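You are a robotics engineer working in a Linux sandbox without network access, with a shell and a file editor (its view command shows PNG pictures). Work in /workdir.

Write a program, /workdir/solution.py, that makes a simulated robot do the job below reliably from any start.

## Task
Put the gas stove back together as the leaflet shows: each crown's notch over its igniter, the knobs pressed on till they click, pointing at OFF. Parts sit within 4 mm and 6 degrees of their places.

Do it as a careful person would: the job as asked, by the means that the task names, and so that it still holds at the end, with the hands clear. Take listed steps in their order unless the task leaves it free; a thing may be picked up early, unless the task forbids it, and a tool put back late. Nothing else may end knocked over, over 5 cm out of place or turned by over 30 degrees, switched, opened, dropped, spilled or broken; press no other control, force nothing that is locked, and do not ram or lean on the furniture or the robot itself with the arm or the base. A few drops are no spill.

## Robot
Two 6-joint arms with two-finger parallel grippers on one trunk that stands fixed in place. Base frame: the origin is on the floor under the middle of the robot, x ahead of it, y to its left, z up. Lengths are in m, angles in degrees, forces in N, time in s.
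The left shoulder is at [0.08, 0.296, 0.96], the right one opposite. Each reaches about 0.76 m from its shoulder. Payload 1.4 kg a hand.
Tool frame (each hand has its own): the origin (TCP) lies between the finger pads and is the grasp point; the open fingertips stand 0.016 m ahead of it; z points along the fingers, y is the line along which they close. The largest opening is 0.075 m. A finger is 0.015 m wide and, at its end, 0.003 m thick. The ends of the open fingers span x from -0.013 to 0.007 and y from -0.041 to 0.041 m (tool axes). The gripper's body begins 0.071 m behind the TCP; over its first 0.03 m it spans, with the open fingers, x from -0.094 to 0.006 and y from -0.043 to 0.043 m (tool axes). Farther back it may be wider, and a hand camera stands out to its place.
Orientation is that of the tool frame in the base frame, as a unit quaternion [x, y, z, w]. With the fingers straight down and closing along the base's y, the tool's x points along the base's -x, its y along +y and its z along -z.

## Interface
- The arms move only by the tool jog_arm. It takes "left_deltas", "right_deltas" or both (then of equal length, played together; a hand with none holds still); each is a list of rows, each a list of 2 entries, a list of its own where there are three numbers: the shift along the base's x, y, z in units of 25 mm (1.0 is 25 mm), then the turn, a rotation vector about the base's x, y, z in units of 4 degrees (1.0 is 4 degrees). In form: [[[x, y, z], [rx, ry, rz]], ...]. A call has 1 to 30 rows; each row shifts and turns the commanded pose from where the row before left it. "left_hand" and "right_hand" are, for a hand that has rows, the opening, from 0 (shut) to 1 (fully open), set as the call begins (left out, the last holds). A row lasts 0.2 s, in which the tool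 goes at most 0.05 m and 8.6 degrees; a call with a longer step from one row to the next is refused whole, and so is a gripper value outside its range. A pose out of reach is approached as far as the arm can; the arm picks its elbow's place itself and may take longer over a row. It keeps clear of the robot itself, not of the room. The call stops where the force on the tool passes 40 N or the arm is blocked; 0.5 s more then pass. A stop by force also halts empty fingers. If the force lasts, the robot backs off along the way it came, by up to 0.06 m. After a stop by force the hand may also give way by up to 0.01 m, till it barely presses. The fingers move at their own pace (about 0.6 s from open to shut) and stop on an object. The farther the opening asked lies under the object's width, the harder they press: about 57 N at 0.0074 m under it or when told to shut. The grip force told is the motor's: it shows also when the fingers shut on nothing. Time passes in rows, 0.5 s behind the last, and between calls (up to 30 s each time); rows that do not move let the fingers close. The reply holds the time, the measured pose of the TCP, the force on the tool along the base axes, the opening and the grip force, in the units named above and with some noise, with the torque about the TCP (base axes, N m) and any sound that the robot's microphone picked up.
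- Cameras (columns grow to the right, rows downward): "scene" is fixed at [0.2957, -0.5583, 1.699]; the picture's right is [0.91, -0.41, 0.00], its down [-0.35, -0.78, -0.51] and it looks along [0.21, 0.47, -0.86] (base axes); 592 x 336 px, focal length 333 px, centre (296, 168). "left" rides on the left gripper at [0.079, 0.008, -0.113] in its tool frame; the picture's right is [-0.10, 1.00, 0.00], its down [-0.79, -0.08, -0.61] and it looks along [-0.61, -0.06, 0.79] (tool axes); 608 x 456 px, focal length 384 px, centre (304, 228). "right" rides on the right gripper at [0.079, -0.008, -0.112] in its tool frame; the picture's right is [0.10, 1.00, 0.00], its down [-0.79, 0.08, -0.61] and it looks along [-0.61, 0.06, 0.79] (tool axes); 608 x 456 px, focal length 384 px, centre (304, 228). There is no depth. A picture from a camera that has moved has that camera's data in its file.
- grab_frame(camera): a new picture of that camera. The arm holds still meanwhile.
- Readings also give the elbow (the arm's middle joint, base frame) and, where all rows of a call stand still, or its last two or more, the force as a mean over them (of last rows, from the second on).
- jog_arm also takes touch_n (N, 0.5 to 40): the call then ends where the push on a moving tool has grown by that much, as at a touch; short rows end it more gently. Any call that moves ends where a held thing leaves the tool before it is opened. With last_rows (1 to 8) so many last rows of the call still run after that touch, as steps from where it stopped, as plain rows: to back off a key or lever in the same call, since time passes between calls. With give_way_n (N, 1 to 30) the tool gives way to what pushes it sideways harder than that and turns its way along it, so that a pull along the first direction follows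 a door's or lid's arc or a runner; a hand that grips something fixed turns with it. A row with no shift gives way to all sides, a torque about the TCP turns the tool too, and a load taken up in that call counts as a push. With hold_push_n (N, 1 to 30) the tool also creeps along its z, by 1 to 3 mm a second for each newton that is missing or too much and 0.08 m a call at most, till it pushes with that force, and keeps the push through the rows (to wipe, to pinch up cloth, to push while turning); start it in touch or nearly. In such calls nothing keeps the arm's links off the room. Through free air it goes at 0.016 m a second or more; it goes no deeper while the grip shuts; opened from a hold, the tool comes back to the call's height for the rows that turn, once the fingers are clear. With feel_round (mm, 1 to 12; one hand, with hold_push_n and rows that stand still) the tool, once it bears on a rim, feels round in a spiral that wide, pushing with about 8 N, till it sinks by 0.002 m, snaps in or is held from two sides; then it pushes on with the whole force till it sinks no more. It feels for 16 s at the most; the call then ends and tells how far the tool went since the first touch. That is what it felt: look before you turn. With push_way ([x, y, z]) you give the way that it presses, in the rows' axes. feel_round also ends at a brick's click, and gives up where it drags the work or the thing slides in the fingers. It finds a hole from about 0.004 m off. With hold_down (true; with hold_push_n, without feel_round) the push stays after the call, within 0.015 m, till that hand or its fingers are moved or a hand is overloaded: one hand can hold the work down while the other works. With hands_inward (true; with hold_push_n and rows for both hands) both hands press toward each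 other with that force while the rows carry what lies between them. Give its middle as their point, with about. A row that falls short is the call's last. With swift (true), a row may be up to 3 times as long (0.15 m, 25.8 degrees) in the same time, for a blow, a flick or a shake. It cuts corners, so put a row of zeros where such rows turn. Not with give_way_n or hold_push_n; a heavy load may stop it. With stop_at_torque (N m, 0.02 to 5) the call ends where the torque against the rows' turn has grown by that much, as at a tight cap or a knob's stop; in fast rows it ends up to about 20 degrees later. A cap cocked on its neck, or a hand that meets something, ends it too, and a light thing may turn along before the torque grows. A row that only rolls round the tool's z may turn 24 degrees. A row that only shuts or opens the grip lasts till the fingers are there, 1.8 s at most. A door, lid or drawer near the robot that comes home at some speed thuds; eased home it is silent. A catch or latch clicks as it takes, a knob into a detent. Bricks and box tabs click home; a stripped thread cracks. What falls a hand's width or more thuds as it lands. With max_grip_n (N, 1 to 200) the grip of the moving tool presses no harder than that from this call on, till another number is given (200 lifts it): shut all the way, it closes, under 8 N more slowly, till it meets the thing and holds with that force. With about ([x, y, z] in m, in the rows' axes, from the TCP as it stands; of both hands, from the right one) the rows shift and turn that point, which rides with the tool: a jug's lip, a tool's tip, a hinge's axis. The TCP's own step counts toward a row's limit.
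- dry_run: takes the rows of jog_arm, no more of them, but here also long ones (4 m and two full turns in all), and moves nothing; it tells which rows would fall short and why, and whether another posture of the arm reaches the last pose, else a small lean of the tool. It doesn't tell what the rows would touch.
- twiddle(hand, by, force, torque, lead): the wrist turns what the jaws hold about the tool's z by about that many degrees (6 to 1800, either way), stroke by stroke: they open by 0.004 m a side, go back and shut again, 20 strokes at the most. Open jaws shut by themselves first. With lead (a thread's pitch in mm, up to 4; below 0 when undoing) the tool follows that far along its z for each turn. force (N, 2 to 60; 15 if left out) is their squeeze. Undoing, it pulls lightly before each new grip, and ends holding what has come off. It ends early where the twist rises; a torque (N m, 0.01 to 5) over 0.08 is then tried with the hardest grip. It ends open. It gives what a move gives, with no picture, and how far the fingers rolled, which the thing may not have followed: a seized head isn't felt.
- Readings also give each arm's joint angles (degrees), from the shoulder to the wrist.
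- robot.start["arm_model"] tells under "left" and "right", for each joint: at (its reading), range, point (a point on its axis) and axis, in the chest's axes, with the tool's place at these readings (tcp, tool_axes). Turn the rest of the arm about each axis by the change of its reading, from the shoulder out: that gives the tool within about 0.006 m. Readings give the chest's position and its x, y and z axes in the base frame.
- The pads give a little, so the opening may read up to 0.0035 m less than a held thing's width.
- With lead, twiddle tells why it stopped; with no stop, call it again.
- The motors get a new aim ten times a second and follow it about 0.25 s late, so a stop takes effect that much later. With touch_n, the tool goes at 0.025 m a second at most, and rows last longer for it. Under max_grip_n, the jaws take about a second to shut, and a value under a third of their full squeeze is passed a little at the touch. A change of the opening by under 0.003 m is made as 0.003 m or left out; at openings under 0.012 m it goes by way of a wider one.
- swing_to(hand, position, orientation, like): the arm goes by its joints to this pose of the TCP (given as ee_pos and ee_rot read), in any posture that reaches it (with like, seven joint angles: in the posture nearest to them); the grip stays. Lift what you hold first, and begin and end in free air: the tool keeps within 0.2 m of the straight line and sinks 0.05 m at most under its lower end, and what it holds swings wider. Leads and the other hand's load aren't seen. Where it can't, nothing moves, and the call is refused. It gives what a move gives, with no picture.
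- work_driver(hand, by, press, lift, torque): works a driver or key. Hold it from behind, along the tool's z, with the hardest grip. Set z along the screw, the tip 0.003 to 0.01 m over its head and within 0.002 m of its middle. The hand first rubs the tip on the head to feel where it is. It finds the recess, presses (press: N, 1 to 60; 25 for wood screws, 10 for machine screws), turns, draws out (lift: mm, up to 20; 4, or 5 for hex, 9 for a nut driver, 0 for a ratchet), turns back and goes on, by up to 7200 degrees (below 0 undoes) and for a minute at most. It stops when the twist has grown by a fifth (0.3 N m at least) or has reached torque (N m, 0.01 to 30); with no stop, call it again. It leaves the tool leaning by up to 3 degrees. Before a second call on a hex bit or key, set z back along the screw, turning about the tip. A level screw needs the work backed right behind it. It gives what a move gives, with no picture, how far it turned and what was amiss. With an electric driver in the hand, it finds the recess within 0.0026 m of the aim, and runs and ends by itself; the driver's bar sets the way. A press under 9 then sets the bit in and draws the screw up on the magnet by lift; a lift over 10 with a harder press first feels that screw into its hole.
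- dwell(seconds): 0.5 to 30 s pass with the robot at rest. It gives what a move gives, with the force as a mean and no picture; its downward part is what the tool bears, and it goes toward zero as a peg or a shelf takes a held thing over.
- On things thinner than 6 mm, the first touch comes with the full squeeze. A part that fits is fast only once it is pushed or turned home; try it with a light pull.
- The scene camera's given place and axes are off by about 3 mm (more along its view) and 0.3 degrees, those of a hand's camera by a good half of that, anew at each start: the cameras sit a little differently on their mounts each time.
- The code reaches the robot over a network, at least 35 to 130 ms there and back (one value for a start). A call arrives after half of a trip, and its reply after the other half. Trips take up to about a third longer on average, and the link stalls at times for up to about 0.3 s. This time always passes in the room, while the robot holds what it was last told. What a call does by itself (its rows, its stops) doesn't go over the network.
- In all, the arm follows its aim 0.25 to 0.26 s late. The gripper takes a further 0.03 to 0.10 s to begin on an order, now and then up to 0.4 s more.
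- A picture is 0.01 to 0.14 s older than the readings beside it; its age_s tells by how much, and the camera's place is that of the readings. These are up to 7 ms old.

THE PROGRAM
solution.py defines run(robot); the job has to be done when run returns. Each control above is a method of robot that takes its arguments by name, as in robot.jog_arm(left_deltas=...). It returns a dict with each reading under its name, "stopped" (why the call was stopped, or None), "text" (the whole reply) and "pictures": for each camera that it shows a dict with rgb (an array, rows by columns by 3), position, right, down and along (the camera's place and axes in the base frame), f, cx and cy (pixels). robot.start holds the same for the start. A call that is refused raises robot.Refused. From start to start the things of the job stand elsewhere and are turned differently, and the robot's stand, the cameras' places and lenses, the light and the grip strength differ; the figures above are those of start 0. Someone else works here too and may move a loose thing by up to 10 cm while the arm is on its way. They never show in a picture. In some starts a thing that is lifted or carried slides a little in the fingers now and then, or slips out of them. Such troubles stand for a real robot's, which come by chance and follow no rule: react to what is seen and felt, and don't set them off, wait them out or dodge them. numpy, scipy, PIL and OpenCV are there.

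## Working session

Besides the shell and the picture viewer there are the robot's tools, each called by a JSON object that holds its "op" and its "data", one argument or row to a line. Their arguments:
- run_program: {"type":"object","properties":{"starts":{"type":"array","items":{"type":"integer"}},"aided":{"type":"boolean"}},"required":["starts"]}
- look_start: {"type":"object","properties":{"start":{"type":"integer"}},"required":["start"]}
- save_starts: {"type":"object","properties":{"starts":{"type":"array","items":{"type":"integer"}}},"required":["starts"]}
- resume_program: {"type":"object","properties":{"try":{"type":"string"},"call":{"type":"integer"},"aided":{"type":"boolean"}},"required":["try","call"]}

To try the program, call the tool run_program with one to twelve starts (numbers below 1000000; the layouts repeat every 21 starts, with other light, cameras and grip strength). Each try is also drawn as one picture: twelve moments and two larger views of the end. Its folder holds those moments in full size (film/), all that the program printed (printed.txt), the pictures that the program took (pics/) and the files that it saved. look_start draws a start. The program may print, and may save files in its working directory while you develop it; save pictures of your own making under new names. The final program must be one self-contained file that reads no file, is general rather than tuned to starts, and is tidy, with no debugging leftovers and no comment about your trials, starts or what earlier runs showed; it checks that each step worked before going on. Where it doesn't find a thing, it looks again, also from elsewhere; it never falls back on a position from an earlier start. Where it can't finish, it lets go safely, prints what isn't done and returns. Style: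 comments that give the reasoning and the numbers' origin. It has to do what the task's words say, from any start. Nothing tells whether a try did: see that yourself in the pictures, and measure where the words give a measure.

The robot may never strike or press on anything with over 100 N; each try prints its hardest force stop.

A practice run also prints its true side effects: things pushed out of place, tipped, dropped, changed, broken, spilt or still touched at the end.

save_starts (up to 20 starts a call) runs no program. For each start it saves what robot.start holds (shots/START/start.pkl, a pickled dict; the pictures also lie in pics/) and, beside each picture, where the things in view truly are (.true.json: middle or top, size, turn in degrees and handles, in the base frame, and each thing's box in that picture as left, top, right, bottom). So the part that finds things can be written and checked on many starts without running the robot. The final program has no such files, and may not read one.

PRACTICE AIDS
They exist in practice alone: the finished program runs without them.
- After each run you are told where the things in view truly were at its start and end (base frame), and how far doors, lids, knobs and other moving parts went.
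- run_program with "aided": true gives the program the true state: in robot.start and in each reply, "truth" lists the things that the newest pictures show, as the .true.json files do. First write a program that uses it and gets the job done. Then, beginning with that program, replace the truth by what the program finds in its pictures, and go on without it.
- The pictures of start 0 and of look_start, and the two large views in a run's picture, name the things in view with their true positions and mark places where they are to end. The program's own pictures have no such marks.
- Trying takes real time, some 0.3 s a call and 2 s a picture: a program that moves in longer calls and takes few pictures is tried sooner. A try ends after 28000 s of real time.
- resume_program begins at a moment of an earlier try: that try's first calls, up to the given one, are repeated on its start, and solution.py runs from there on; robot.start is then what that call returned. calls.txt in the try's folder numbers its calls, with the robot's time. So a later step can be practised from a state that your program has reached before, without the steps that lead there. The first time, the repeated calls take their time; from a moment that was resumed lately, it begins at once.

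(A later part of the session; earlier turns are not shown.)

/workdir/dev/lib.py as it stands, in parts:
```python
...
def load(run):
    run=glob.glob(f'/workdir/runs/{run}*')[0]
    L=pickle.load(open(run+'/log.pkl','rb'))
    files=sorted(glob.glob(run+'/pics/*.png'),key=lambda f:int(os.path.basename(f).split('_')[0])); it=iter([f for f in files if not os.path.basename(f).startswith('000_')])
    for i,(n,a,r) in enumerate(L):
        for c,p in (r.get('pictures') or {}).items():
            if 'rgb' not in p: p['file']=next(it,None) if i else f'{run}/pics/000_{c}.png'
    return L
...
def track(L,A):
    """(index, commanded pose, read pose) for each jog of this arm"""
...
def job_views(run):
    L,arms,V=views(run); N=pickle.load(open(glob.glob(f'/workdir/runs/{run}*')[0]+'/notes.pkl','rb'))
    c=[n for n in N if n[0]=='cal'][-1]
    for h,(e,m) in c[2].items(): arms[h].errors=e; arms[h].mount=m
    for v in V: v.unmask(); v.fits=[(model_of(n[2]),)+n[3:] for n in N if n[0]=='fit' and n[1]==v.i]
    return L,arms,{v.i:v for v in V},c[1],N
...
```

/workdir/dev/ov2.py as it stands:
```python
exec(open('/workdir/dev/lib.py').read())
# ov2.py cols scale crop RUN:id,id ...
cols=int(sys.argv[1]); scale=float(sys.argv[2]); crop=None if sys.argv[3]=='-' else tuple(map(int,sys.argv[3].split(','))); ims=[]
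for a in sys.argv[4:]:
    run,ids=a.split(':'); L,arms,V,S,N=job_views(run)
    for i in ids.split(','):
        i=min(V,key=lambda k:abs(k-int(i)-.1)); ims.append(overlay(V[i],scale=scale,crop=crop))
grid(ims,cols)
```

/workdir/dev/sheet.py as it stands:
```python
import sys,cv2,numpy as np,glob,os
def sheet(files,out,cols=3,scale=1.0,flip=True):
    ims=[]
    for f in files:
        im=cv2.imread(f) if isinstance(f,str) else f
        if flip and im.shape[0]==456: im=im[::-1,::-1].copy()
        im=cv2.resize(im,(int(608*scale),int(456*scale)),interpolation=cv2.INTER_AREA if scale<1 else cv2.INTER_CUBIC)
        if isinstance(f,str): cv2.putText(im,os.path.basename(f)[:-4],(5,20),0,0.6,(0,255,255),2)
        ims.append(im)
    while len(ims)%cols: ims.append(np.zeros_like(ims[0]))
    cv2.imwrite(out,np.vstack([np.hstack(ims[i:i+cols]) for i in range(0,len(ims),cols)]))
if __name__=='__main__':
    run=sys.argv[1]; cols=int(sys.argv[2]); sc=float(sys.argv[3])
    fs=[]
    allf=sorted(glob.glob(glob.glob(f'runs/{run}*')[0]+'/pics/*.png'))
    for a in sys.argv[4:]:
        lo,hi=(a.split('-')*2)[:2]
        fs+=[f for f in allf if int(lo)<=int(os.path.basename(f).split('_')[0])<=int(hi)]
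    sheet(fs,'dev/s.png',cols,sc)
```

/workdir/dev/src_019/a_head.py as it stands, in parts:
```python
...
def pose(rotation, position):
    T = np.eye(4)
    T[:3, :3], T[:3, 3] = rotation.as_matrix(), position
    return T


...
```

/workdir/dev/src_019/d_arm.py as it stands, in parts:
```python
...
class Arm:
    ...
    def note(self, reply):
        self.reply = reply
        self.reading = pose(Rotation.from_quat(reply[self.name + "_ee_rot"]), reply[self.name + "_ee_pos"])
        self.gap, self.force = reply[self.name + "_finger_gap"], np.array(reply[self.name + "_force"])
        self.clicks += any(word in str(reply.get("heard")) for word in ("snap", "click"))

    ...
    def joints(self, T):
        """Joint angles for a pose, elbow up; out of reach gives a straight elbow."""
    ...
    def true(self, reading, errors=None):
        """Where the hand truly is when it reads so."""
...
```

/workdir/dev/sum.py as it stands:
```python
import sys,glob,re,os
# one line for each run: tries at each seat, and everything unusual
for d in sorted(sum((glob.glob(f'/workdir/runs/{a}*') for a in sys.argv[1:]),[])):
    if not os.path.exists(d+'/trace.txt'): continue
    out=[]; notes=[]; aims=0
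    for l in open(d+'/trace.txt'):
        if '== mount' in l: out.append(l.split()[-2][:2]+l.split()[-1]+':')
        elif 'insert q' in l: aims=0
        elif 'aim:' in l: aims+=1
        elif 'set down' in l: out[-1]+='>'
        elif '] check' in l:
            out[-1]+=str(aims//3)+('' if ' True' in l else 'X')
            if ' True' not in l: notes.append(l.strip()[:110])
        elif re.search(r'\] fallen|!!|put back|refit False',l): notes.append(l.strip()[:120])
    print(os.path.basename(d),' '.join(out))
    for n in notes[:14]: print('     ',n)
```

```bash
cd /workdir; python3 dev/sum.py 020; grep -v "  stove\|  rise" runs/020_start8/trace.txt | cut -c1-160 | head -120; grep "pick" runs/020_start15/trace.txt | cut -c1-150
```

```text
020_start15 cr0: cr2: cr1: ca0: ca2: ca1: su0:2 su2:1 su1:1 kn0:1 kn2:1 kn1:>1
      [139]   refit False 0.15 (0.0 -0.0 0.0 | 0.0 -0.0 0.0)
      [258]   refit False 0.12 (0.0 0.0 -0.0 | 0.0 0.0 0.0)
020_start8 cr0: cr2: cr1: ca0: ca2: ca1: su0:1 su2:2 su1:>1 kn0:>1 kn2:>1 kn1:
      [105] put back False
      [113] fallen pan support (626.8 -556.9 742.4 | -1.1 0.3 -23.0) -> (621.0 -545.4 746.4 | 0.0 0.0 5.4)
      [234]   !! stop stopped in row 6 (right hand): the arm was blocked; the commanded pose
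      [241] put back True
      [259] fallen pan support (509.1 262.3 760.7 | 1.4 -3.6 58.2) -> (499.7 253.3 746.4 | 0.0 0.0 59.0)
      [277]   !! stop stopped in row 6 (right hand): the arm was blocked; the commanded pose
[44] stove (636.0 -82.2 803.4 | -0.0 -0.0 -91.4) [('small cap', np.float64(0.82)), ('large cap', np.float64(0.8)), ('medium ca', np.float64(0.76)), ('medium cr'
[44] == mount large crown 0
[44] == mount medium crown 2
[44] == mount small crown 1
[44] == mount large cap 0
[44] == mount medium cap 2
[44] == mount small cap 1
[44] == mount pan support 0
[46] pick left lean 50 (497.0 235.4 746.4 | 0.0 0.0 64.9) clarity 0.00 cost 38 askew 30 q [-11.  24. 140. -32. -12. -11.]
[48]   refit True 0.72 (1.1 -2.1 -5.8 | 0.7 -0.2 0.8)
[57]   lower -0.6 calls 9 (0.1 -0.0 -0.6 | 0.1 0.1 -0.2) F [-0.3 -0.3  0.7]
[58]   refit True 0.82 (1.2 0.5 -0.2 | 0.1 0.0 0.1)
[60]   lower -1.1 calls 2 (0.2 -0.3 -1.1 | -0.0 -0.0 0.0) F [-1.   1.1  0.5]
[64]   refit True 0.46 (0.2 -0.1 -2.0 | -1.1 -0.0 0.3)
[64]   refit True 0.74 (0.1 3.4 0.3 | -0.8 -0.0 -0.1)
[64] picked (0.3 3.5 -0.7 | -1.9 -0.1 0.3) gap 0.0053
[64] insert q [-27.  59.  57.  19. -18. -17.]
[66]   refit True 0.83 (0.2 -0.3 0.2 | -0.2 0.0 -0.0)
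[66]   aim: part off (3.9 3.9 18.4 | -0.0 0.2 -0.3)
[68]   lower -4.6 calls 2 (0.1 0.3 -4.6 | 0.2 0.2 0.0) F [ 0.9 -0.2 -2.8]
[69]   refit True 0.81 (-0.3 0.0 -0.3 | 0.2 -0.0 -0.0)
[69]   aim: part off (-1.5 0.8 8.6 | 0.2 0.5 -0.0)
[69]   lower -0.0 calls 0 (0.0 0.2 -0.0 | 0.2 0.4 -0.0) F [ 0.9 -0.2 -2.8]
[79]   lower 7.1 calls 10 (0.5 0.2 7.1 | 0.2 -0.0 0.3) F [-0.6  0.6 -3.1]
[80]   refit True 0.77 (0.3 0.1 -0.2 | 0.0 -0.1 -0.1)
[80]   aim: part off (-0.8 1.2 2.0 | 0.2 -0.0 0.3)
[85]   refit True 0.81 (-1.1 -0.2 -2.8 | -0.2 0.3 -0.6)
[85] check pan support True (-0.1 -0.6 -0.8 | -0.2 -0.4 179.7) aimed (-1.2 -0.8 2.0 | -0.3 0.0 -179.7)
[85] == mount pan support 2
[88] pick right lean 40 (629.7 -534.1 746.4 | 0.0 0.0 22.3) clarity 0.00 cost 40 askew -45 q [-25.  56.  72.  13.  -1.  -1.]
[90]   refit True 0.84 (-4.1 -0.8 -4.1 | -0.7 0.9 -0.4)
[99]   lower -2.0 calls 9 (0.3 0.0 -2.0 | -0.1 0.3 -0.0) F [ 0.7 -0.2  0.6]
[100]   refit True 0.89 (1.7 1.9 -0.1 | -0.1 0.0 0.1)
[104]   lower -0.8 calls 4 (0.9 -0.3 -0.8 | -0.1 -0.1 0.1) F [0.7 0.1 0.1]
[105] put back False
[111]   fallen fit 0.90 0.97 (621.0 -545.4 743.9 | -1.1 0.5 5.4)
[113]   fallen fit 0.87 1.00 (622.3 -543.5 743.1 | -1.0 0.5 5.9)
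[113] fallen pan support (626.8 -556.9 742.4 | -1.1 0.3 -23.0) -> (621.0 -545.4 746.4 | 0.0 0.0 5.4)
[113] pick right lean 40 (621.0 -545.4 746.4 | 0.0 0.0 5.4) clarity 0.00 cost 7 askew 0 q [-29.  57.  67.  21. -22. -28.]
[115]   refit True 0.92 (1.3 4.4 -4.0 | -0.9 0.3 0.3)
[123]   lower -1.3 calls 8 (-0.1 -0.4 -1.3 | 0.1 -0.0 -0.1) F [-1.9  0.9  1. ]
[124]   refit True 0.94 (-0.4 -1.0 -0.3 | -0.0 0.1 -0.1)
[125]   lower 0.2 calls 1 (-0.1 0.4 0.2 | 0.2 -0.1 -0.1) F [-2.1  1.3  0.2]
[129]   refit True 0.94 (-1.1 0.4 -0.6 | 0.3 0.2 -0.2)
[129] picked (-1.1 0.4 -0.9 | 0.1 0.3 -0.1) gap 0.0053
[129] insert q [10. 49. 72. 20.  7.  8.]
[132]   refit True 0.88 (0.2 -0.3 0.0 | -0.1 -0.1 -0.1)
[132]   aim: part off (1.0 -8.9 30.0 | -2.4 0.5 0.4)
[142]   lower -0.4 calls 10 (-0.1 0.3 -0.4 | -0.1 0.1 0.1) F [-1.6 -0.9 -2.4]
[143]   refit True 0.89 (-0.2 0.1 0.2 | 0.0 -0.0 -0.0)
[143]   aim: part off (-0.7 0.4 13.6 | 0.1 0.4 0.4)
[145]   lower 0.4 calls 2 (0.7 0.0 0.4 | 0.1 0.0 0.1) F [ 0.9 -0.3 -2. ]
[157]   lower 9.2 calls 12 (0.0 1.0 9.2 | 0.1 -0.1 -0.0) F [-0.2  0.  -0.4]
[158]   refit True 0.90 (-0.5 -0.1 -0.3 | -0.1 0.6 0.0)
[158]   aim: part off (-1.6 0.8 3.9 | -0.0 0.5 -0.0)
[160]   refit True 0.89 (0.2 0.2 -0.1 | 0.1 -0.0 0.0)
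[160]   aim: part off (-2.4 1.7 15.4 | 0.0 1.4 0.2)
[162]   lower -3.8 calls 2 (0.0 0.5 -3.8 | -0.0 0.5 0.1) F [ 2.8  0.1 -2.8]
[163]   refit True 0.87 (0.1 0.1 -0.2 | -0.1 0.0 0.1)
[163]   aim: part off (-1.6 0.1 9.2 | -0.0 0.6 0.2)
[163]   lower 0.7 calls 0 (0.1 0.3 0.7 | -0.0 0.6 0.2) F [ 2.8  0.1 -2.8]
[175]   lower 7.1 calls 12 (0.2 0.2 7.1 | -0.0 -0.1 0.1) F [-1.4  0.1 -2.8]
[176]   refit True 0.81 (-0.8 -0.3 -0.1 | -0.1 0.5 -0.1)
[176]   aim: part off (-1.7 -0.3 2.0 | -0.1 0.3 -0.1)
[181]   refit True 0.75 (0.8 -0.7 -2.5 | 0.3 -0.4 0.2)
[181] check pan support True (1.0 -0.9 -0.5 | 0.2 0.1 90.1) aimed (0.3 -1.7 2.0 | -0.3 0.2 89.9)
[181] == mount pan support 1
[184] pick left lean 35 (679.6 269.6 746.4 | 0.0 0.0 52.2) clarity 0.00 cost 51 askew 15 q [ 1. 62. 56. 29. 14. 20.]
[186]   refit True 0.82 (1.7 1.1 -2.3 | 0.2 -0.5 0.3)
[193]   lower -0.1 calls 7 (0.6 0.0 -0.1 | -0.1 -0.1 0.1) F [-0.5 -0.2 -0.5]
[194]   refit True 0.79 (-0.4 -0.2 -0.3 | 0.1 0.1 0.0)
[198]   lower -1.7 calls 4 (0.4 0.5 -1.7 | 0.1 0.2 -0.0) F [ 2.7  0.3 -0.5]
[202]   refit True 0.90 (0.6 0.2 2.5 | -0.1 -0.0 0.2)
[202] picked (0.6 0.2 4.3 | -0.3 -0.0 0.2) gap 0.0057
[202] set down (501.9 252.0 746.4 | 0.0 0.0 58.6)
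[204]   refit True 0.85 (-0.4 0.3 -0.4 | 0.2 0.1 -0.1)
[214]   lower 7.8 calls 10 (1.7 -0.0 7.8 | 0.2 -0.6 0.1) F [ 0.7  0.7 -3.4]
[219] pick right lean 50 (500.2 253.7 746.4 | 0.0 0.0 58.3) clarity 0.00 cost 11 askew 0 q [50. 71. 46. 13. -6. -5.]
[223]   refit True 0.90 (8.8 -1.7 10.8 | 0.2 -1.2 -0.2)
[228]   lower -0.7 calls 5 (-0.4 -0.4 -0.7 | -0.3 0.1 -0.1) F [0.7 1.  0.4]
[229]   refit True 0.90 (0.2 -1.7 0.1 | 0.0 -0.1 -0.2)
[231]   lower 0.6 calls 2 (-0.5 0.3 0.6 | -0.1 -0.0 0.1) F [3.4 3.8 0. ]
[234]   !! stop stopped in row 6 (right hand): the arm was blocked; the commanded pose
[235]   refit True 0.95 (-0.6 -0.3 2.1 | -0.6 -0.2 0.2)
[235] picked (-0.6 -0.3 1.5 | -0.5 -0.2 0.1) gap 0.0056
[235] insert q [25. 53. 70. 11. 19. 18.]
[238]   refit True 0.72 (1.8 0.3 1.2 | -0.0 -2.0 -0.2)
[238]   aim: part off (7.0 11.4 45.4 | -1.3 -4.9 0.6)
[241]   lower 31.5 calls 3 (2.6 5.8 31.5 | 0.0 -2.2 0.3) F [-1.2 -0.5  0.6]
[241] put back True
[249]   lower 11.9 calls 6 (1.1 1.2 11.9 | 0.2 -0.3 0.3) F [ 0.2  0.8 -0.9]
[257]   fallen fit 0.84 0.98 (499.7 253.3 742.9 | 0.5 -0.4 59.0)
[259]   fallen fit 0.75 1.00 (500.2 253.4 743.0 | 0.4 -0.3 58.8)
[259] fallen pan support (509.1 262.3 760.7 | 1.4 -3.6 58.2) -> (499.7 253.3 746.4 | 0.0 0.0 59.0)
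[259] pick right lean 50 (499.7 253.3 746.4 | 0.0 0.0 59.0) clarity 0.00 cost 11 askew 0 q [50. 71. 46. 13. -7. -6.]
[263]   refit True 0.52 (0.8 -1.7 10.8 | 0.4 -0.9 -0.2)
[268]   lower 0.3 calls 5 (-0.5 0.0 0.3 | 0.1 -0.1 0.1) F [ 1.2  1.3 -0.5]
[269]   refit True 0.87 (5.4 -2.4 0.2 | -0.1 -0.1 -0.3)
[274]   lower -2.0 calls 5 (0.1 0.1 -2.0 | 0.1 -0.0 -0.1) F [-2.4 -2.8  0. ]
[277]   !! stop stopped in row 6 (right hand): the arm was blocked; the commanded pose
[278]   refit True 0.93 (1.1 -0.2 0.3 | -0.3 -0.6 0.1)
[278] picked (0.9 -0.2 2.2 | -0.4 -0.5 0.2) gap 0.0056
[278] insert q [25. 53. 70. 11. 19. 18.]
[281]   refit True 0.82 (0.7 0.6 -0.5 | 0.4 -0.0 -0.0)
[281]   aim: part off (-0.3 15.1 32.2 | -0.4 -0.6 2.1)
[284]   lower -6.7 calls 3 (-0.1 -0.4 -6.7 | -0.4 0.2 -0.1) F [-1.1 -0.3 -2.2]
[285]   refit True 0.77 (0.2 0.1 0.1 | 0.0 -0.1 -0.0)
[285]   aim: part off (-1.0 -1.7 6.0 | -0.3 0.3 -0.1)
[286]   lower -2.7 calls 1 (0.3 -0.5 -2.7 | -0.2 0.2 -0.1) F [ 1.3  0.9 -3.3]
[298]   lower 6.5 calls 12 (0.3 0.8 6.5 | 0.2 0.1 0.2) F [-3.2 -1.8 -1.4]
[299]   refit True 0.71 (-0.5 -0.3 0.0 | -0.3 0.6 -0.2)
[299]   aim: part off (-1.4 0.3 1.5 | -0.1 0.7 -0.0)
[304]   refit True 0.84 (0.7 -1.4 -2.0 | 0.3 -0.9 0.2)
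[304] check pan support True (1.1 -0.8 -0.5 | 0.3 -0.0 90.2) aimed (-0.3 -1.4 1.5 | -0.6 0.4 90.0)
[304] == mount knob 0
[306] pick right lean 0 (410.2 -371.2 746.4 | 0.0 0.0 86.2) clarity 2.35 cost 50 askew -45 q [-15.  40. 100.  40.   0.  33.]
[308]   refit True 0.82 (0.2 -0.3 -5.4 | -0.0 0.0 -0.2)
[316]   lower -0.5 calls 8 (-0.4 0.3 -0.5 | 0.0 0.1 -0.1) F [-1.9  0.   0.7]
[317]   refit True 0.84 (0.8 -0.1 -0.3 | -0.1 0.1 0.1)
[319]   lower -0.6 calls 2 (0.5 -0.4 -0.6 | -0.0 -0.1 0.1) F [ 0.2 -0.4 -0.1]
[48] pick left lean 40 (455.4 310.0 746.4 | 0.0 0.0 84.6) clarity 0.00 cost 38 askew 30 q [ -4.  17. 139. -13. -18. -22.]
[64] picked (-0.1 6.0 -1.9 | 0.5 0.3 -0.2) gap 0.0053
[119] pick right lean 35 (665.4 -381.5 746.4 | 0.0 0.0 71.5) clarity 0.00 cost 40 askew 45 q [-11.  61.  58.  32. -20. -32.]
[139] picked (0.8 3.4 -3.7 | 1.5 -0.4 0.9) gap 0.0053
[190] pick left lean 50 (714.4 302.6 746.4 | 0.0 0.0 21.7) clarity 0.00 cost 36 askew -15 q [-2. 57. 75. -2. -7. -6.]
[208] picked (-2.4 -0.0 -8.4 | -0.0 1.4 0.1) gap 0.0053
[242] pick left lean 20 (400.8 199.5 746.4 | 0.0 0.0 -44.7) clarity 2.74 cost 39 askew -45 q [-17.  27. 123.  11.  -6. -16.]
[258] picked (0.1 -7.7 -0.3 | -1.0 0.1 -0.2) gap 0.012
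[295] pick right lean 10 (383.8 -212.5 746.4 | -0.0 -0.0 -118.9) clarity 2.21 cost 35 askew 30 q [ 15.  30. 117.  24.   2.  13.]
[310] picked (0.5 -2.7 -0.5 | -0.2 -0.3 0.1) gap 0.0123
[347] pick left lean 20 (580.4 338.1 746.4 | 0.0 0.0 65.8) clarity 2.48 cost 45 askew 15 q [ 5. 58. 65. 37.  5. 13.]
[366] picked (-0.3 -1.7 1.7 | -1.3 -0.2 0.8) gap 0.0123
[382] pick right lean 25 (414.6 19.6 746.4 | 0.0 0.0 5.4) clarity 2.73 cost 6 askew -0 q [ 39.  49.  83.  34. -21. -54.]
[405] picked (-0.4 -0.2 0.2 | 0.5 -0.1 0.8) gap 0.0123
```

View /workdir/runs/020_start8/film.png

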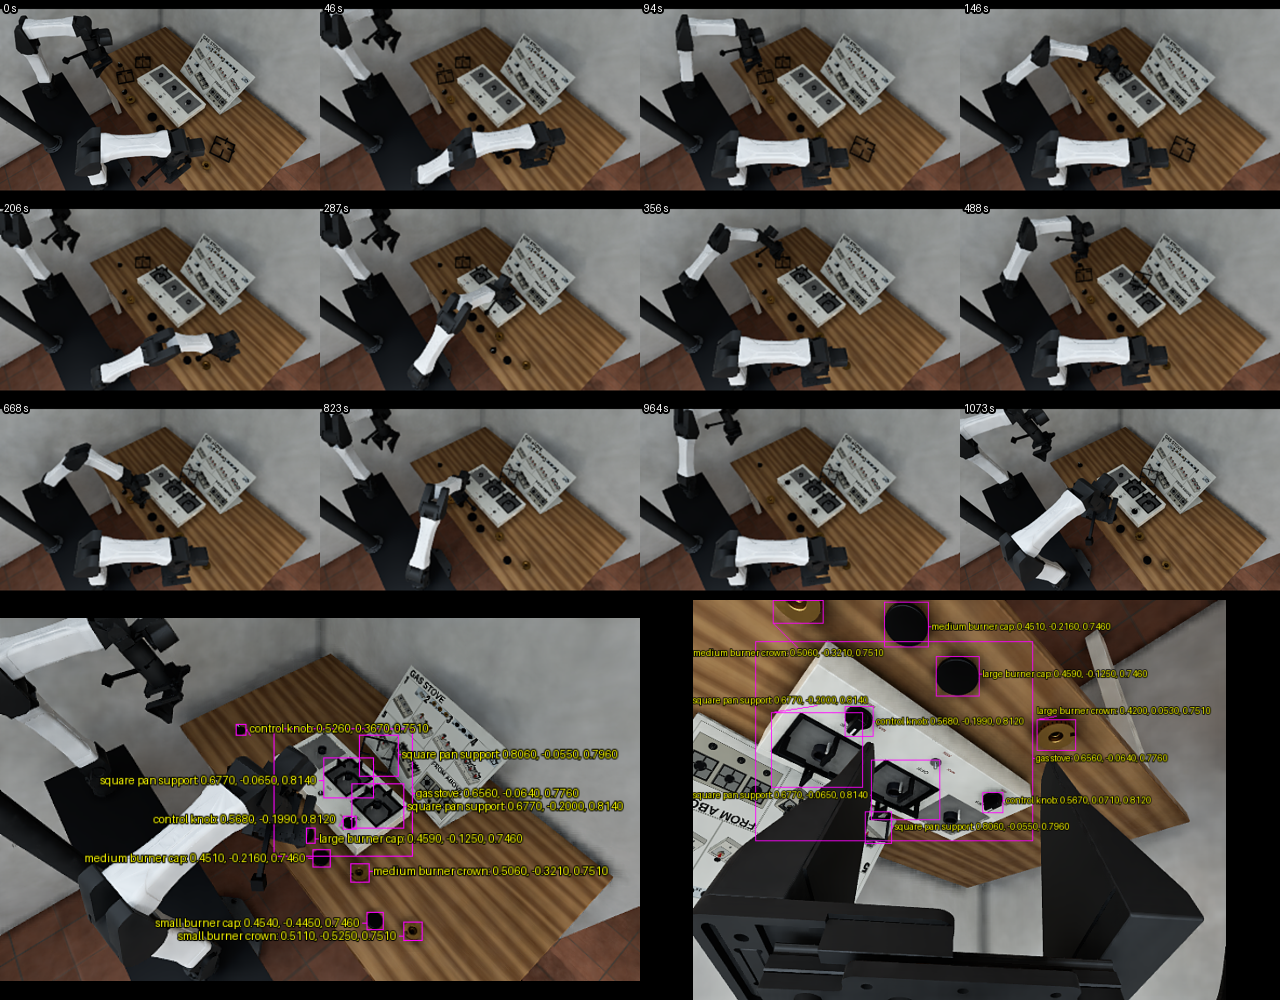

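```bash
cd /workdir; cat > dev/y3.py <<'EOF'
exec(open('/workdir/dev/lib.py').read())
L,arms,V,S,N=job_views(sys.argv[1]); A=arms[sys.argv[2]]
tr={i:(C,R) for i,C,R in track(L,A)}
for i in range(int(sys.argv[3]),int(sys.argv[4])+1):
    n,a,r=L[i]
    if i in tr:
        C,R=tr[i]; rows=np.array(a[A.name+'_deltas'])
        print(i,len(rows),'sum',(rows[:,0].sum(0)*25).round(1),'true',(A.true(R)[:3,3]*1000).round(1),'cmd-read',((C-R)[:3,3]*1000).round(1),'q',A.joints(R).round(),'F',r[A.name+'_force'],{k:v for k,v in r.items() if k in('stopped','heard') and v or 'reach' in k})
    else: print(i,n,{k:v for k,v in a.items() if 'deltas' not in k})
EOF
python3 dev/y3.py 020_start8 right 219 250; python3 dev/ov2.py 3 0.75 - 020_start8:235,238,257,278,281,304
```

```text
219 grab_frame {'camera': 'left'}
220 jog_arm {}
221 30 sum [ 274.4  555.7 -105.2] true [554.9  72.7 860.6] cmd-read [-0.3  1.9 -2.3] q [38. 57. 55. 22. -6. -6.] F [-0.4, -0.8, -0.1] {}
222 13 sum [-84.9 146.1 -36.3] true [479.7 221.6 824.4] cmd-read [-0.1 -0.1 -4.6] q [52. 68. 47. 10. -8. -6.] F [-0.1, -1.5, 0.9] {}
223 grab_frame {'camera': 'right'}
224 4 sum [ 4.1  4.  -6.6] true [483.3 224.9 815. ] cmd-read [ 0.5  0.6 -2. ] q [52. 70. 45. 10. -8. -5.] F [-3.1, -3.6, 0.2] {}
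225 4 sum [ 1.7  1.6 -3.6] true [485.3 227.5 813. ] cmd-read [ 0.4 -0.3 -3.7] q [52. 71. 44.  9. -8. -5.] F [-1.7, -2.8, 0.5] {}
226 4 sum [ 0.4 -0.3 -2.6] true [485.8 227.9 811.3] cmd-read [ 0.3 -0.9 -4.5] q [52. 71. 44.  9. -8. -6.] F [0.0, -0.6, 0.7] {}
227 4 sum [ 0.1 -0.6 -1.9] true [486.3 227.6 810.7] cmd-read [-0.1 -1.3 -5.8] q [52. 71. 43.  9. -8. -5.] F [-0.2, 0.0, 0.9] {}
228 4 sum [-0.3 -0.4 -1.7] true [485.5 226.7 806. ] cmd-read [ 0.3 -0.8 -2.7] q [52. 72. 44.  9. -8. -5.] F [0.7, 1.0, 0.4] {}
229 grab_frame {'camera': 'right'}
230 4 sum [ 1.3 -0.2 -1.2] true [486.2 227.1 806.3] cmd-read [ 0.9 -1.4 -4.2] q [52. 72. 44.  9. -8. -5.] F [0.1, 0.6, 0.3] {}
231 4 sum [ 0.8 -0.5 -1.2] true [486.8 226.7 805.3] cmd-read [ 1.1 -1.5 -4.4] q [52. 72. 44.  8. -8. -5.] F [3.4, 3.8, 0.0] {}
232 4 sum [0. 0. 0.] true [487.  226.7 803.2] cmd-read [ 0.9 -1.5 -2.4] q [51. 72. 44.  8. -8. -5.] F [-2.7, -3.2, -0.3] {}
233 5 sum [ 8.8 11.9 32.9] true [488.9 227.6 806.7] cmd-read [ 7.9  9.6 27. ] q [51. 72. 44.  8. -8. -5.] F [-0.1, 0.3, -2.5] {}
234 6 sum [-0.  -0.1 29.9] true [481.1 218.6 809.9] cmd-read [14.7 18.1 54.8] q [51. 72. 41. 15. -8. -5.] F [-0.5, -0.1, -0.9] {'stopped': 'stopped in row 6 (right hand): the arm was blocked; the commanded pose is now the measured one'}
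235 grab_frame {'camera': 'right'}
236 30 sum [ 167.  -294.6  100.8] true [637.1 -82.9 921.9] cmd-read [10.  24.3 44.7] q [27. 49. 61. 19. 20. 17.] F [4.0, 0.1, -2.4] {}
237 7 sum [  1.5  -5.5 -43.5] true [639.3 -73.8 888. ] cmd-read [10.1  9.5 34.6] q [28. 50. 67.  8. 20. 17.] F [-0.6, 0.6, 0.9] {}
238 grab_frame {'camera': 'right'}
239 5 sum [ -2.7  -8.8 -11.9] true [640.2 -75.6 888.5] cmd-read [ 6.3  2.6 22.1] q [27. 50. 66.  9. 19. 18.] F [-3.8, 0.1, 1.7] {}
240 4 sum [ -2.4  -1.  -10.9] true [640.2 -75.7 887.6] cmd-read [ 3.9  1.7 12.1] q [27. 50. 66.  9. 19. 18.] F [-3.8, 0.4, 3.3] {}
241 5 sum [ 2.4  1.  22.4] true [637.5 -80.4 891.3] cmd-read [ 8.5  7.5 31.3] q [26. 50. 65. 13. 18. 18.] F [-1.2, -0.5, 0.6] {}
242 30 sum [-168.8  303.9  -41.3] true [476.7 209.  820. ] cmd-read [15.7 22.6 60.8] q [51. 68. 44. 17. -7. -5.] F [2.6, 4.3, -2.0] {}
243 3 sum [  1.5   2.  -18. ] true [479.6 213.6 806.9] cmd-read [14.7 20.1 55.7] q [51. 70. 44. 15. -7. -5.] F [-2.2, -2.2, -2.0] {}
244 5 sum [ 4.5  9.4 -4.5] true [486.1 224.  804.7] cmd-read [13.5 19.5 52.5] q [51. 72. 44.  9. -8. -5.] F [-1.5, -3.9, -0.8] {}
245 4 sum [ 0.4  1.9 -4.4] true [488.  227.8 805. ] cmd-read [12.3 17.7 47.5] q [52. 72. 43.  9. -8. -5.] F [-1.3, -2.0, -0.9] {}
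246 4 sum [-0.4 -0.5 -4.6] true [488.4 229.4 804.7] cmd-read [11.6 15.7 43. ] q [52. 72. 43.  8. -8. -5.] F [-1.6, -2.3, 0.9] {}
247 4 sum [-1.4 -1.9 -4.5] true [489.2 230.2 804.7] cmd-read [ 9.5 13.  38.4] q [52. 72. 44.  7. -8. -5.] F [1.2, 0.1, 1.4] {}
248 4 sum [-1.5 -2.  -5. ] true [489.  230.4 804.4] cmd-read [ 8.2 10.8 33.7] q [52. 72. 44.  7. -8. -5.] F [1.7, 0.6, 1.4] {}
249 5 sum [ 3.3  4.4 22. ] true [487.9 227.9 805.2] cmd-read [12.4 17.6 55.1] q [51. 72. 43.  8. -8. -6.] F [0.2, 0.8, -0.9] {}
250 5 sum [-10.  -13.5 -31.6] true [485.9 226.3 803.2] cmd-read [ 4.3  5.8 25.5] q [52. 72. 45.  8. -8. -6.] F [-6.8, -9.1, 2.6] {}
```

View /workdir/dev/s.png

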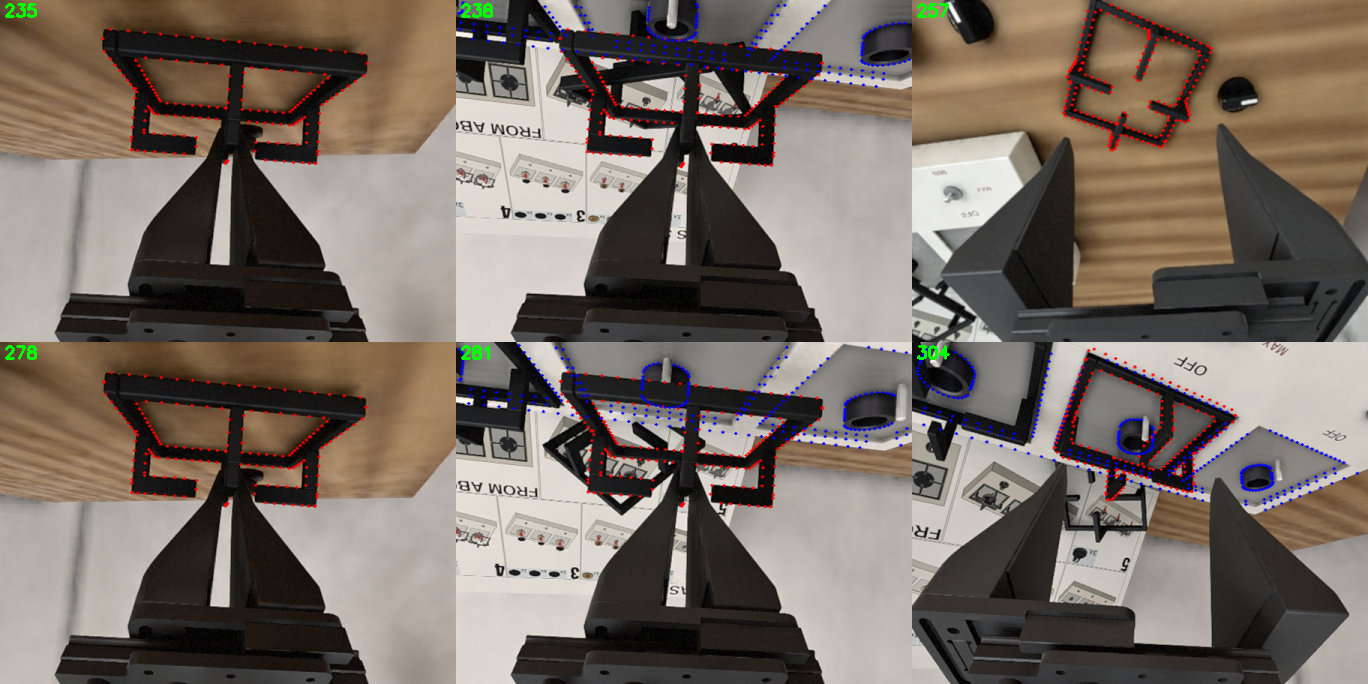

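```bash
cd /workdir; cat > dev/y4.py <<'EOF'
exec(open('/workdir/dev/lib.py').read())
L,arms,V,S,N=job_views(sys.argv[1]); A=arms[sys.argv[2]]; A.note(L[0][2]); C=A.reading.copy()
for i,(n,a,r) in enumerate(L):
    if n=='jog_arm' and A.name+'_deltas' in a:
        for d,w in a[A.name+'_deltas']:
            C=pose(Rotation.from_rotvec(np.array(w)*4,degrees=True)*Rotation.from_matrix(C[:3,:3]),C[:3,3]+np.array(d)*0.025)
        A.note(r)
        if any(int(x.split('-')[0])<=i<=int(x.split('-')[1]) for x in sys.argv[3:]): print(i,'t %.1f'%r['t'],'cmd q',A.joints(C).round(1),'read',r[A.name+'_joint angles'],'d',((C-A.reading)[:3,3]*1000).round(0),'elbow',r[A.name+'_elbow'],r['left_elbow'],r['left_ee_pos'],r['stopped'] and 'STOP')
        if r['stopped']: C=A.reading.copy()
EOF
python3 dev/y4.py 020_start8 right 228-244 272-281; python3 dev/y4.py 019_start29 right 554-560 749-755; python3 - <<'EOF'
import pickle
L=pickle.load(open('/workdir/runs/020_start8/log.pkl','rb'))
print(L[234][2]['text']); print(L[234][1])
EOF
grep -l "!! " runs/0{17,18,19,20}*/trace.txt
```

```text
228 t 419.7 cmd q [51.6 71.8 44.2  8.6 -7.8 -5.4] read [51.7, 71.5, 0.0, 44.2, 8.8, 82.2, -5.3] d [ 0. -1. -3.] elbow [0.2281, -0.0881, 1.044] [0.097, 0.3279, 1.223] [0.2528, 0.4561, 0.9756] None
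230 t 421.3 cmd q [51.5 71.9 44.4  8.1 -7.9 -5.3] read [51.6, 71.6, 0.0, 44.1, 8.6, 82.2, -5.3] d [ 1. -1. -4.] elbow [0.228, -0.0881, 1.0431] [0.097, 0.3279, 1.223] [0.2528, 0.4561, 0.9756] None
231 t 422.7 cmd q [51.4 72.1 44.4  7.9 -8.  -5.3] read [51.6, 71.8, 0.0, 44.0, 8.5, 82.2, -5.3] d [ 1. -1. -4.] elbow [0.2281, -0.088, 1.0418] [0.097, 0.3279, 1.223] [0.2528, 0.4561, 0.9756] None
232 t 424.2 cmd q [51.4 72.1 44.4  7.9 -8.  -5.3] read [51.5, 71.9, 0.0, 44.4, 7.8, 81.9, -5.1] d [ 1. -1. -2.] elbow [0.2291, -0.0881, 1.042] [0.097, 0.3279, 1.223] [0.2528, 0.4561, 0.9756] None
233 t 425.8 cmd q [51.4 70.6 43.6  4.8 -8.2 -5.3] read [51.4, 71.9, 0.0, 44.0, 7.9, 82.0, -5.3] d [ 8. 10. 27.] elbow [0.2291, -0.0881, 1.042] [0.097, 0.3279, 1.223] [0.2528, 0.4561, 0.9757] None
234 t 428.1 cmd q [51.4 68.7 40.5  9.9 -8.2 -5.3] read [51.4, 71.5, 0.0, 41.3, 15.2, 81.9, -5.3] d [15. 18. 55.] elbow [0.2289, -0.0892, 1.0441] [0.097, 0.3279, 1.223] [0.2531, 0.4561, 0.9756] STOP
236 t 435.1 cmd q [26.9 48.7 62.1 17.6 17.8 17.5] read [26.7, 48.5, 0.0, 60.9, 18.3, 109.7, 17.0] d [ -5.   6. -10.] elbow [0.2539, -0.202, 1.1352] [0.097, 0.3279, 1.223] [0.253, 0.4561, 0.9756] None
237 t 437.0 cmd q [26.5 50.8 68.4  9.2 18.2 17.9] read [27.6, 50.1, 0.0, 67.2, 8.3, 110.3, 16.6] d [ -5.  -9. -20.] elbow [0.257, -0.1971, 1.1301] [0.097, 0.3279, 1.223] [0.253, 0.4561, 0.9756] None
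239 t 438.9 cmd q [25.2 51.8 67.2 12.4 15.9 18.9] read [26.9, 50.1, 0.0, 66.6, 9.4, 108.7, 17.6] d [ -8. -16. -33.] elbow [0.258, -0.1988, 1.1289] [0.097, 0.3279, 1.223] [0.253, 0.4561, 0.9756] None
240 t 440.3 cmd q [25.2 52.5 67.9 11.9 15.9 18.8] read [26.9, 50.2, 0.0, 66.5, 9.3, 108.7, 17.5] d [-11. -16. -43.] elbow [0.2592, -0.199, 1.1289] [0.097, 0.3279, 1.223] [0.253, 0.4561, 0.9756] None
241 t 441.9 cmd q [25.2 51.  65.9 14.5 15.9 18.9] read [26.4, 50.0, 0.0, 64.9, 13.0, 107.9, 17.8] d [ -6. -11. -23.] elbow [0.259, -0.2011, 1.1301] [0.097, 0.3279, 1.223] [0.2529, 0.456, 0.9756] None
242 t 448.5 cmd q [51.5 68.2 44.1 15.8 -7.4 -5.1] read [51.4, 68.1, 0.0, 44.9, 16.4, 83.0, -4.9] d [1. 5. 6.] elbow [0.2249, -0.0931, 1.058] [0.097, 0.3279, 1.223] [0.2529, 0.456, 0.9756] None
243 t 449.7 cmd q [51.5 70.5 43.6 14.  -7.4 -5.1] read [51.5, 70.3, 0.0, 43.9, 14.4, 83.0, -4.9] d [-0.  2.  1.] elbow [0.227, -0.09, 1.0491] [0.097, 0.3279, 1.223] [0.2529, 0.456, 0.9756] None
244 t 451.2 cmd q [51.5 72.  43.6  9.4 -8.1 -5.3] read [51.5, 71.4, 0.0, 44.4, 9.2, 82.4, -5.0] d [-1.  1. -2.] elbow [0.228, -0.0879, 1.044] [0.097, 0.3279, 1.223] [0.2529, 0.456, 0.9755] None
272 t 522.2 cmd q [51.  71.8 46.3  9.9 -8.8 -6. ] read [51.3, 70.4, 0.0, 46.6, 7.5, 81.5, -5.7] d [ -5.  -9. -22.] elbow [0.2278, -0.09, 1.048] [0.0958, 0.328, 1.223] [0.2523, 0.4551, 0.9743] None
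273 t 523.6 cmd q [51.  72.1 46.2  9.7 -8.9 -6.1] read [51.2, 70.6, 0.0, 47.3, 6.5, 81.5, -5.7] d [ -5.  -8. -19.] elbow [0.2278, -0.09, 1.048] [0.0958, 0.328, 1.223] [0.2523, 0.4551, 0.9743] None
274 t 524.9 cmd q [51.  72.4 45.6 10.1 -8.8 -6.1] read [51.2, 70.8, 0.0, 46.7, 6.8, 81.5, -5.7] d [ -5.  -9. -20.] elbow [0.2289, -0.09, 1.047] [0.0958, 0.328, 1.223] [0.2523, 0.4551, 0.9743] None
275 t 526.5 cmd q [51.  72.4 45.6 10.1 -8.8 -6.1] read [51.2, 71.1, 0.0, 45.8, 7.6, 81.4, -5.7] d [ -5.  -9. -20.] elbow [0.229, -0.09, 1.045] [0.0958, 0.328, 1.223] [0.2523, 0.4551, 0.9744] None
276 t 528.1 cmd q [51.  70.3 45.7  6.7 -9.  -6.1] read [51.0, 70.8, 0.0, 46.3, 7.1, 81.4, -6.0] d [ 2.  4. 11.] elbow [0.229, -0.0908, 1.0471] [0.0958, 0.328, 1.223] [0.2523, 0.4551, 0.9744] None
277 t 530.3 cmd q [51.  68.1 43.1 11.5 -9.  -6.1] read [51.1, 70.2, 0.0, 44.0, 14.0, 81.5, -6.0] d [ 8. 12. 38.] elbow [0.2289, -0.091, 1.05] [0.0958, 0.328, 1.223] [0.2524, 0.4551, 0.9743] STOP
279 t 537.2 cmd q [26.9 48.7 62.1 18.  17.8 17.6] read [29.4, 50.1, 0.0, 60.9, 19.6, 105.8, 16.9] d [ 14. -29.  11.] elbow [0.2538, -0.1908, 1.1291] [0.0958, 0.328, 1.223] [0.2524, 0.4551, 0.9744] None
280 t 539.2 cmd q [26.5 50.8 68.3  9.7 18.3 18. ] read [27.7, 50.6, 0.0, 66.7, 10.7, 108.9, 17.1] d [  1. -11. -11.] elbow [0.2582, -0.1961, 1.1279] [0.0958, 0.328, 1.223] [0.2524, 0.4551, 0.9744] None
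554 t 928.6 cmd q [ 48.2  70.3  47.4   8.8 -17.8 -14.2] read [48.1, 69.2, 0.0, 49.0, 7.9, 72.2, -14.4] d [ 0.  1. -4.] elbow [0.238, -0.1011, 1.0538] [0.0952, 0.327, 1.2232] [0.2527, 0.4552, 0.9773] None
555 t 930.2 cmd q [ 48.2  70.3  47.4   8.8 -17.8 -14.2] read [48.1, 69.2, 0.0, 48.9, 8.1, 71.8, -14.3] d [ 1.  1. -5.] elbow [0.238, -0.1011, 1.0538] [0.0952, 0.327, 1.2232] [0.2527, 0.4552, 0.9773] None
556 t 931.8 cmd q [ 48.2  68.8  46.7   5.9 -18.3 -14.2] read [48.2, 69.2, 0.0, 48.8, 7.5, 72.1, -14.2] d [ 8. 10. 24.] elbow [0.238, -0.1011, 1.0538] [0.0952, 0.327, 1.2232] [0.2527, 0.4552, 0.9773] None
557 t 933.5 cmd q [ 48.2  66.8  43.8  10.8 -18.3 -14.2] read [48.0, 68.1, 0.0, 46.3, 12.2, 72.0, -14.3] d [ 8. 12. 37.] elbow [0.237, -0.1028, 1.0591] [0.0952, 0.327, 1.2232] [0.2527, 0.4552, 0.9773] None
559 t 940.4 cmd q [29.4 48.7 56.9 18.6 19.9 13.6] read [29.5, 50.1, 0.0, 57.7, 21.3, 109.2, 13.4] d [11.  2. 29.] elbow [0.254, -0.1899, 1.129] [0.0952, 0.327, 1.2232] [0.2526, 0.4552, 0.9773] None
560 t 942.8 cmd q [28.3 49.4 65.   9.9 22.  15.2] read [28.2, 50.0, 0.0, 65.5, 12.8, 111.0, 15.1] d [10.  4. 19.] elbow [0.2561, -0.195, 1.13] [0.0952, 0.327, 1.2232] [0.2526, 0.4552, 0.9773] None
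749 t 1229.6 cmd q [ 47.7  69.8  48.5   8.1 -18.2 -14.6] read [47.8, 69.0, 0.0, 50.1, 7.1, 71.5, -14.4] d [ 2.  0. -1.] elbow [0.2391, -0.103, 1.055] [0.0959, 0.3271, 1.223] [0.2541, 0.4549, 0.9781] None
750 t 1231.1 cmd q [ 47.7  69.8  48.5   8.1 -18.2 -14.6] read [47.8, 69.0, 0.0, 50.1, 7.3, 71.6, -14.6] d [3. 1. 0.] elbow [0.2391, -0.103, 1.055] [0.0959, 0.3271, 1.223] [0.2541, 0.4549, 0.9781] None
751 t 1232.7 cmd q [ 47.7  68.4  47.6   5.3 -18.7 -14.6] read [47.8, 69.0, 0.0, 49.4, 7.6, 71.8, -14.5] d [ 9. 11. 27.] elbow [0.2391, -0.103, 1.055] [0.0959, 0.3271, 1.223] [0.2541, 0.4548, 0.9781] None
752 t 1234.5 cmd q [ 47.7  66.3  44.8  10.2 -18.7 -14.6] read [47.7, 67.0, 0.0, 47.8, 11.5, 71.8, -14.5] d [ 9. 13. 35.] elbow [0.2369, -0.1059, 1.063] [0.0959, 0.3271, 1.223] [0.2541, 0.4548, 0.9781] None
754 t 1241.6 cmd q [29.8 49.1 55.8 19.3 18.8 13. ] read [30.1, 50.0, 0.0, 58.0, 21.5, 108.3, 12.7] d [14.  3. 31.] elbow [0.2521, -0.188, 1.13] [0.0959, 0.3271, 1.223] [0.2541, 0.4548, 0.9782] None
755 t 1244.4 cmd q [28.3 49.8 65.7  9.  21.8 15.3] read [28.4, 49.8, 0.0, 67.5, 11.3, 111.2, 15.4] d [13.  4. 19.] elbow [0.255, -0.1951, 1.131] [0.0959, 0.3271, 1.223] [0.254, 0.4549, 0.9782] None
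t: 428.1
left_ee_pos: [0.2531, 0.4561, 0.9756]
left_ee_rot: [-0.265, 0.964, -0.001, -0.015]
left_force: [0.7, 0.1, 1.1]
left_ft_torque: [0.02, -0.02, 0.04]
left_finger_gap: 0.075
left_grasp_force: 0.1
left_joint angles: [-37.4, 5.8, 0.0, 99.8, 76.1, 90.5, -6.7]
left_elbow: [0.097, 0.3279, 1.223]
right_ee_pos: [0.4698, 0.2445, 0.8225]
right_ee_rot: [-0.453, 0.774, 0.23, 0.378]
right_force: [-0.5, -0.1, -0.9]
right_ft_torque: [-0.09, 0.03, 0.02]
right_finger_gap: 0.0056
right_grasp_force: 58.2
right_joint angles: [51.4, 71.5, 0.0, 41.3, 15.2, 81.9, -5.3]
right_elbow: [0.2289, -0.0892, 1.0441]
right joints allow a turn about the tool's z of: [120.0, -110.0]
chest position: [-0.0001, -0.0, 0.96]
chest axes: [[1.0, 0.0, 0.0], [0.0, 1.0, 0.0], [0.0, 0.0, 1.0]]
stops so far: 1
stopped in row 6 (right hand): the arm was blocked; the commanded pose is now the measured one
{'right_deltas': [[[-0.00016142740956626156, -0.0002026341581329305, 0.11434073800024702], [-0.00043050323999229816, 0.00034295269489237177, -1.0804990704515218e-09]], [[-0.00042262244495772094, -0.0005305031132740723, 0.2993479383833897], [-0.001127072114565699, 0.000897861811760775, -2.8287813121759363e-09]], [[-0.0005223900707873597, -0.000655737910284504, 0.3700144007662898], [-0.0013931377491493708, 0.0011098182337374491, -3.496566437068582e-09]], [[-0.00042262244495772094, -0.0005305031132740723, 0.2993479383833897], [-0.0011270721145665873, 0.0008978618117606487, -2.828781154081084e-09]], [[-0.00016142740956626156, -0.0002026341581329305, 0.11434073800024702], [-0.000430503239993214, 0.00034295269489281635, -1.0804983407322358e-09]], [[0.0, 0.0, 0.0], [0.0, 0.0, 0.0]]]}
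runs/017_start10/trace.txt
runs/017_start8/trace.txt
runs/018_start13/trace.txt
runs/018_start19/trace.txt
runs/018_start20/trace.txt
runs/019_start25/trace.txt
runs/019_start29/trace.txt
runs/020_start8/trace.txt
```

```bash
cd /workdir; grep -h "!! " runs/0{17,18,19}*/trace.txt | cut -c1-120; head -1 runs/020_start8/trace.txt | sed 's/np.float64//g'; awk '/== mount knob 0/,0' runs/020_start8/trace.txt | grep -v "  stove\|  rise\|  lower\|aim:\|refit True\|press" | cut -c1-160; tail -3 runs/020_start8/trace.txt | cut -c1-200;  grep -c . runs/020_start8/calls.txt
```

```text
[223]   !! stop stopped in row 6 (left hand): the held thing left the tool; the comman
[646]   !! stop stopped in row 1 (right hand): the force on the tool passed its limit 
[882]   !! reach
[1160]   !! reach
[1228]   !! reach
[163]   !! stop stopped in row 6 (right hand): the held thing left the tool; the comma
[390]   !! stop stopped in row 6 (left hand): the held thing left the tool; the comman
[452]   !! stop stopped in row 5 (right hand): the held thing left the tool; the comma
[229]   !! stop stopped in row 6 (right hand): the held thing left the tool; the comma
[540]   !! stop stopped in row 6 (right hand): the held thing left the tool; the comma
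[469]   !! stop stopped in row 6 (left hand): the held thing left the tool; the comman
[445]   !! stop stopped in row 6 (right hand): the held thing left the tool; the comma
[44] stove (636.0 -82.2 803.4 | -0.0 -0.0 -91.4) [('small cap', (0.82)), ('large cap', (0.8)), ('medium ca', (0.76)), ('medium cr', (0.75)), ('knob', (0.72)), ('small cro', (0.69)), ('pan suppo', (0.56)), ('large cro', (0.65)), ('pan suppo', (0.59)), ('pan suppo', (0.54)), ('knob', (0.52))] 11
[304] == mount knob 0
[306] pick right lean 0 (410.2 -371.2 746.4 | 0.0 0.0 86.2) clarity 2.35 cost 50 askew -45 q [-15.  40. 100.  40.   0.  33.]
[323] picked (0.8 6.3 0.2 | 6.7 0.1 -0.7) gap 0.0123
[323] set down (447.2 -27.8 746.4 | -0.0 -0.0 -161.4)
[338] pick left lean 30 (450.9 -31.1 746.4 | -0.0 -0.0 -163.2) clarity 2.56 cost 6 askew 0 q [-37.  50.  83.  22.  17.  32.]
[358] picked (-0.7 -0.2 0.8 | 0.3 0.1 0.6) gap 0.0122
[358] insert q [-28.  55.  59.  39. -13. -23.]
[388]   heard snap F [-9.   2.8 20.1]
[392]   relaxed F [-5.4  3.7 -2.4]
[397] check knob True (1.2 1.2 -1.6 | 0.7 -0.2 -0.6) aimed (0.4 2.8 -0.6 | 1.6 -0.1 -0.4)
[397] == mount knob 2
[399] pick left lean 20 (421.3 126.5 746.4 | 0.0 0.0 91.7) clarity 2.23 cost 47 askew -30 q [-26.  34. 110.  16.   1.   3.]
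[415] picked (0.1 1.6 1.1 | 0.2 -0.1 0.0) gap 0.0123
[415] set down (447.2 -27.8 746.4 | 0.0 0.0 -1.4)
[430] pick right lean 20 (450.1 -26.7 746.4 | 0.0 0.0 -2.2) clarity 1.90 cost 5 askew 0 q [ 33.  51.  79.  38. -16. -53.]
[448] picked (-0.4 0.2 -0.4 | 0.9 0.0 -0.1) gap 0.0122
[448] insert q [10. 50. 67. 45.  4. 11.]
[477]   heard snap F [-6.7 -1.7 21.3]
[481]   relaxed F [-0.6  0.4  0. ]
[486] check knob True (-0.0 1.0 -1.1 | 0.1 0.1 0.4) aimed (0.3 1.4 -0.3 | 0.9 0.1 0.2)
[486] == mount knob 1
[486]   refit True 0.94 (-0.3 -0.4 -0.8 | -0.7 0.0 0.2)
[486] check knob True (-0.0 1.0 -1.1 | 0.1 0.1 0.4) aimed (0.3 1.4 -0.3 | 0.9 0.1 0.2)
[486] == mount knob 1
551
```

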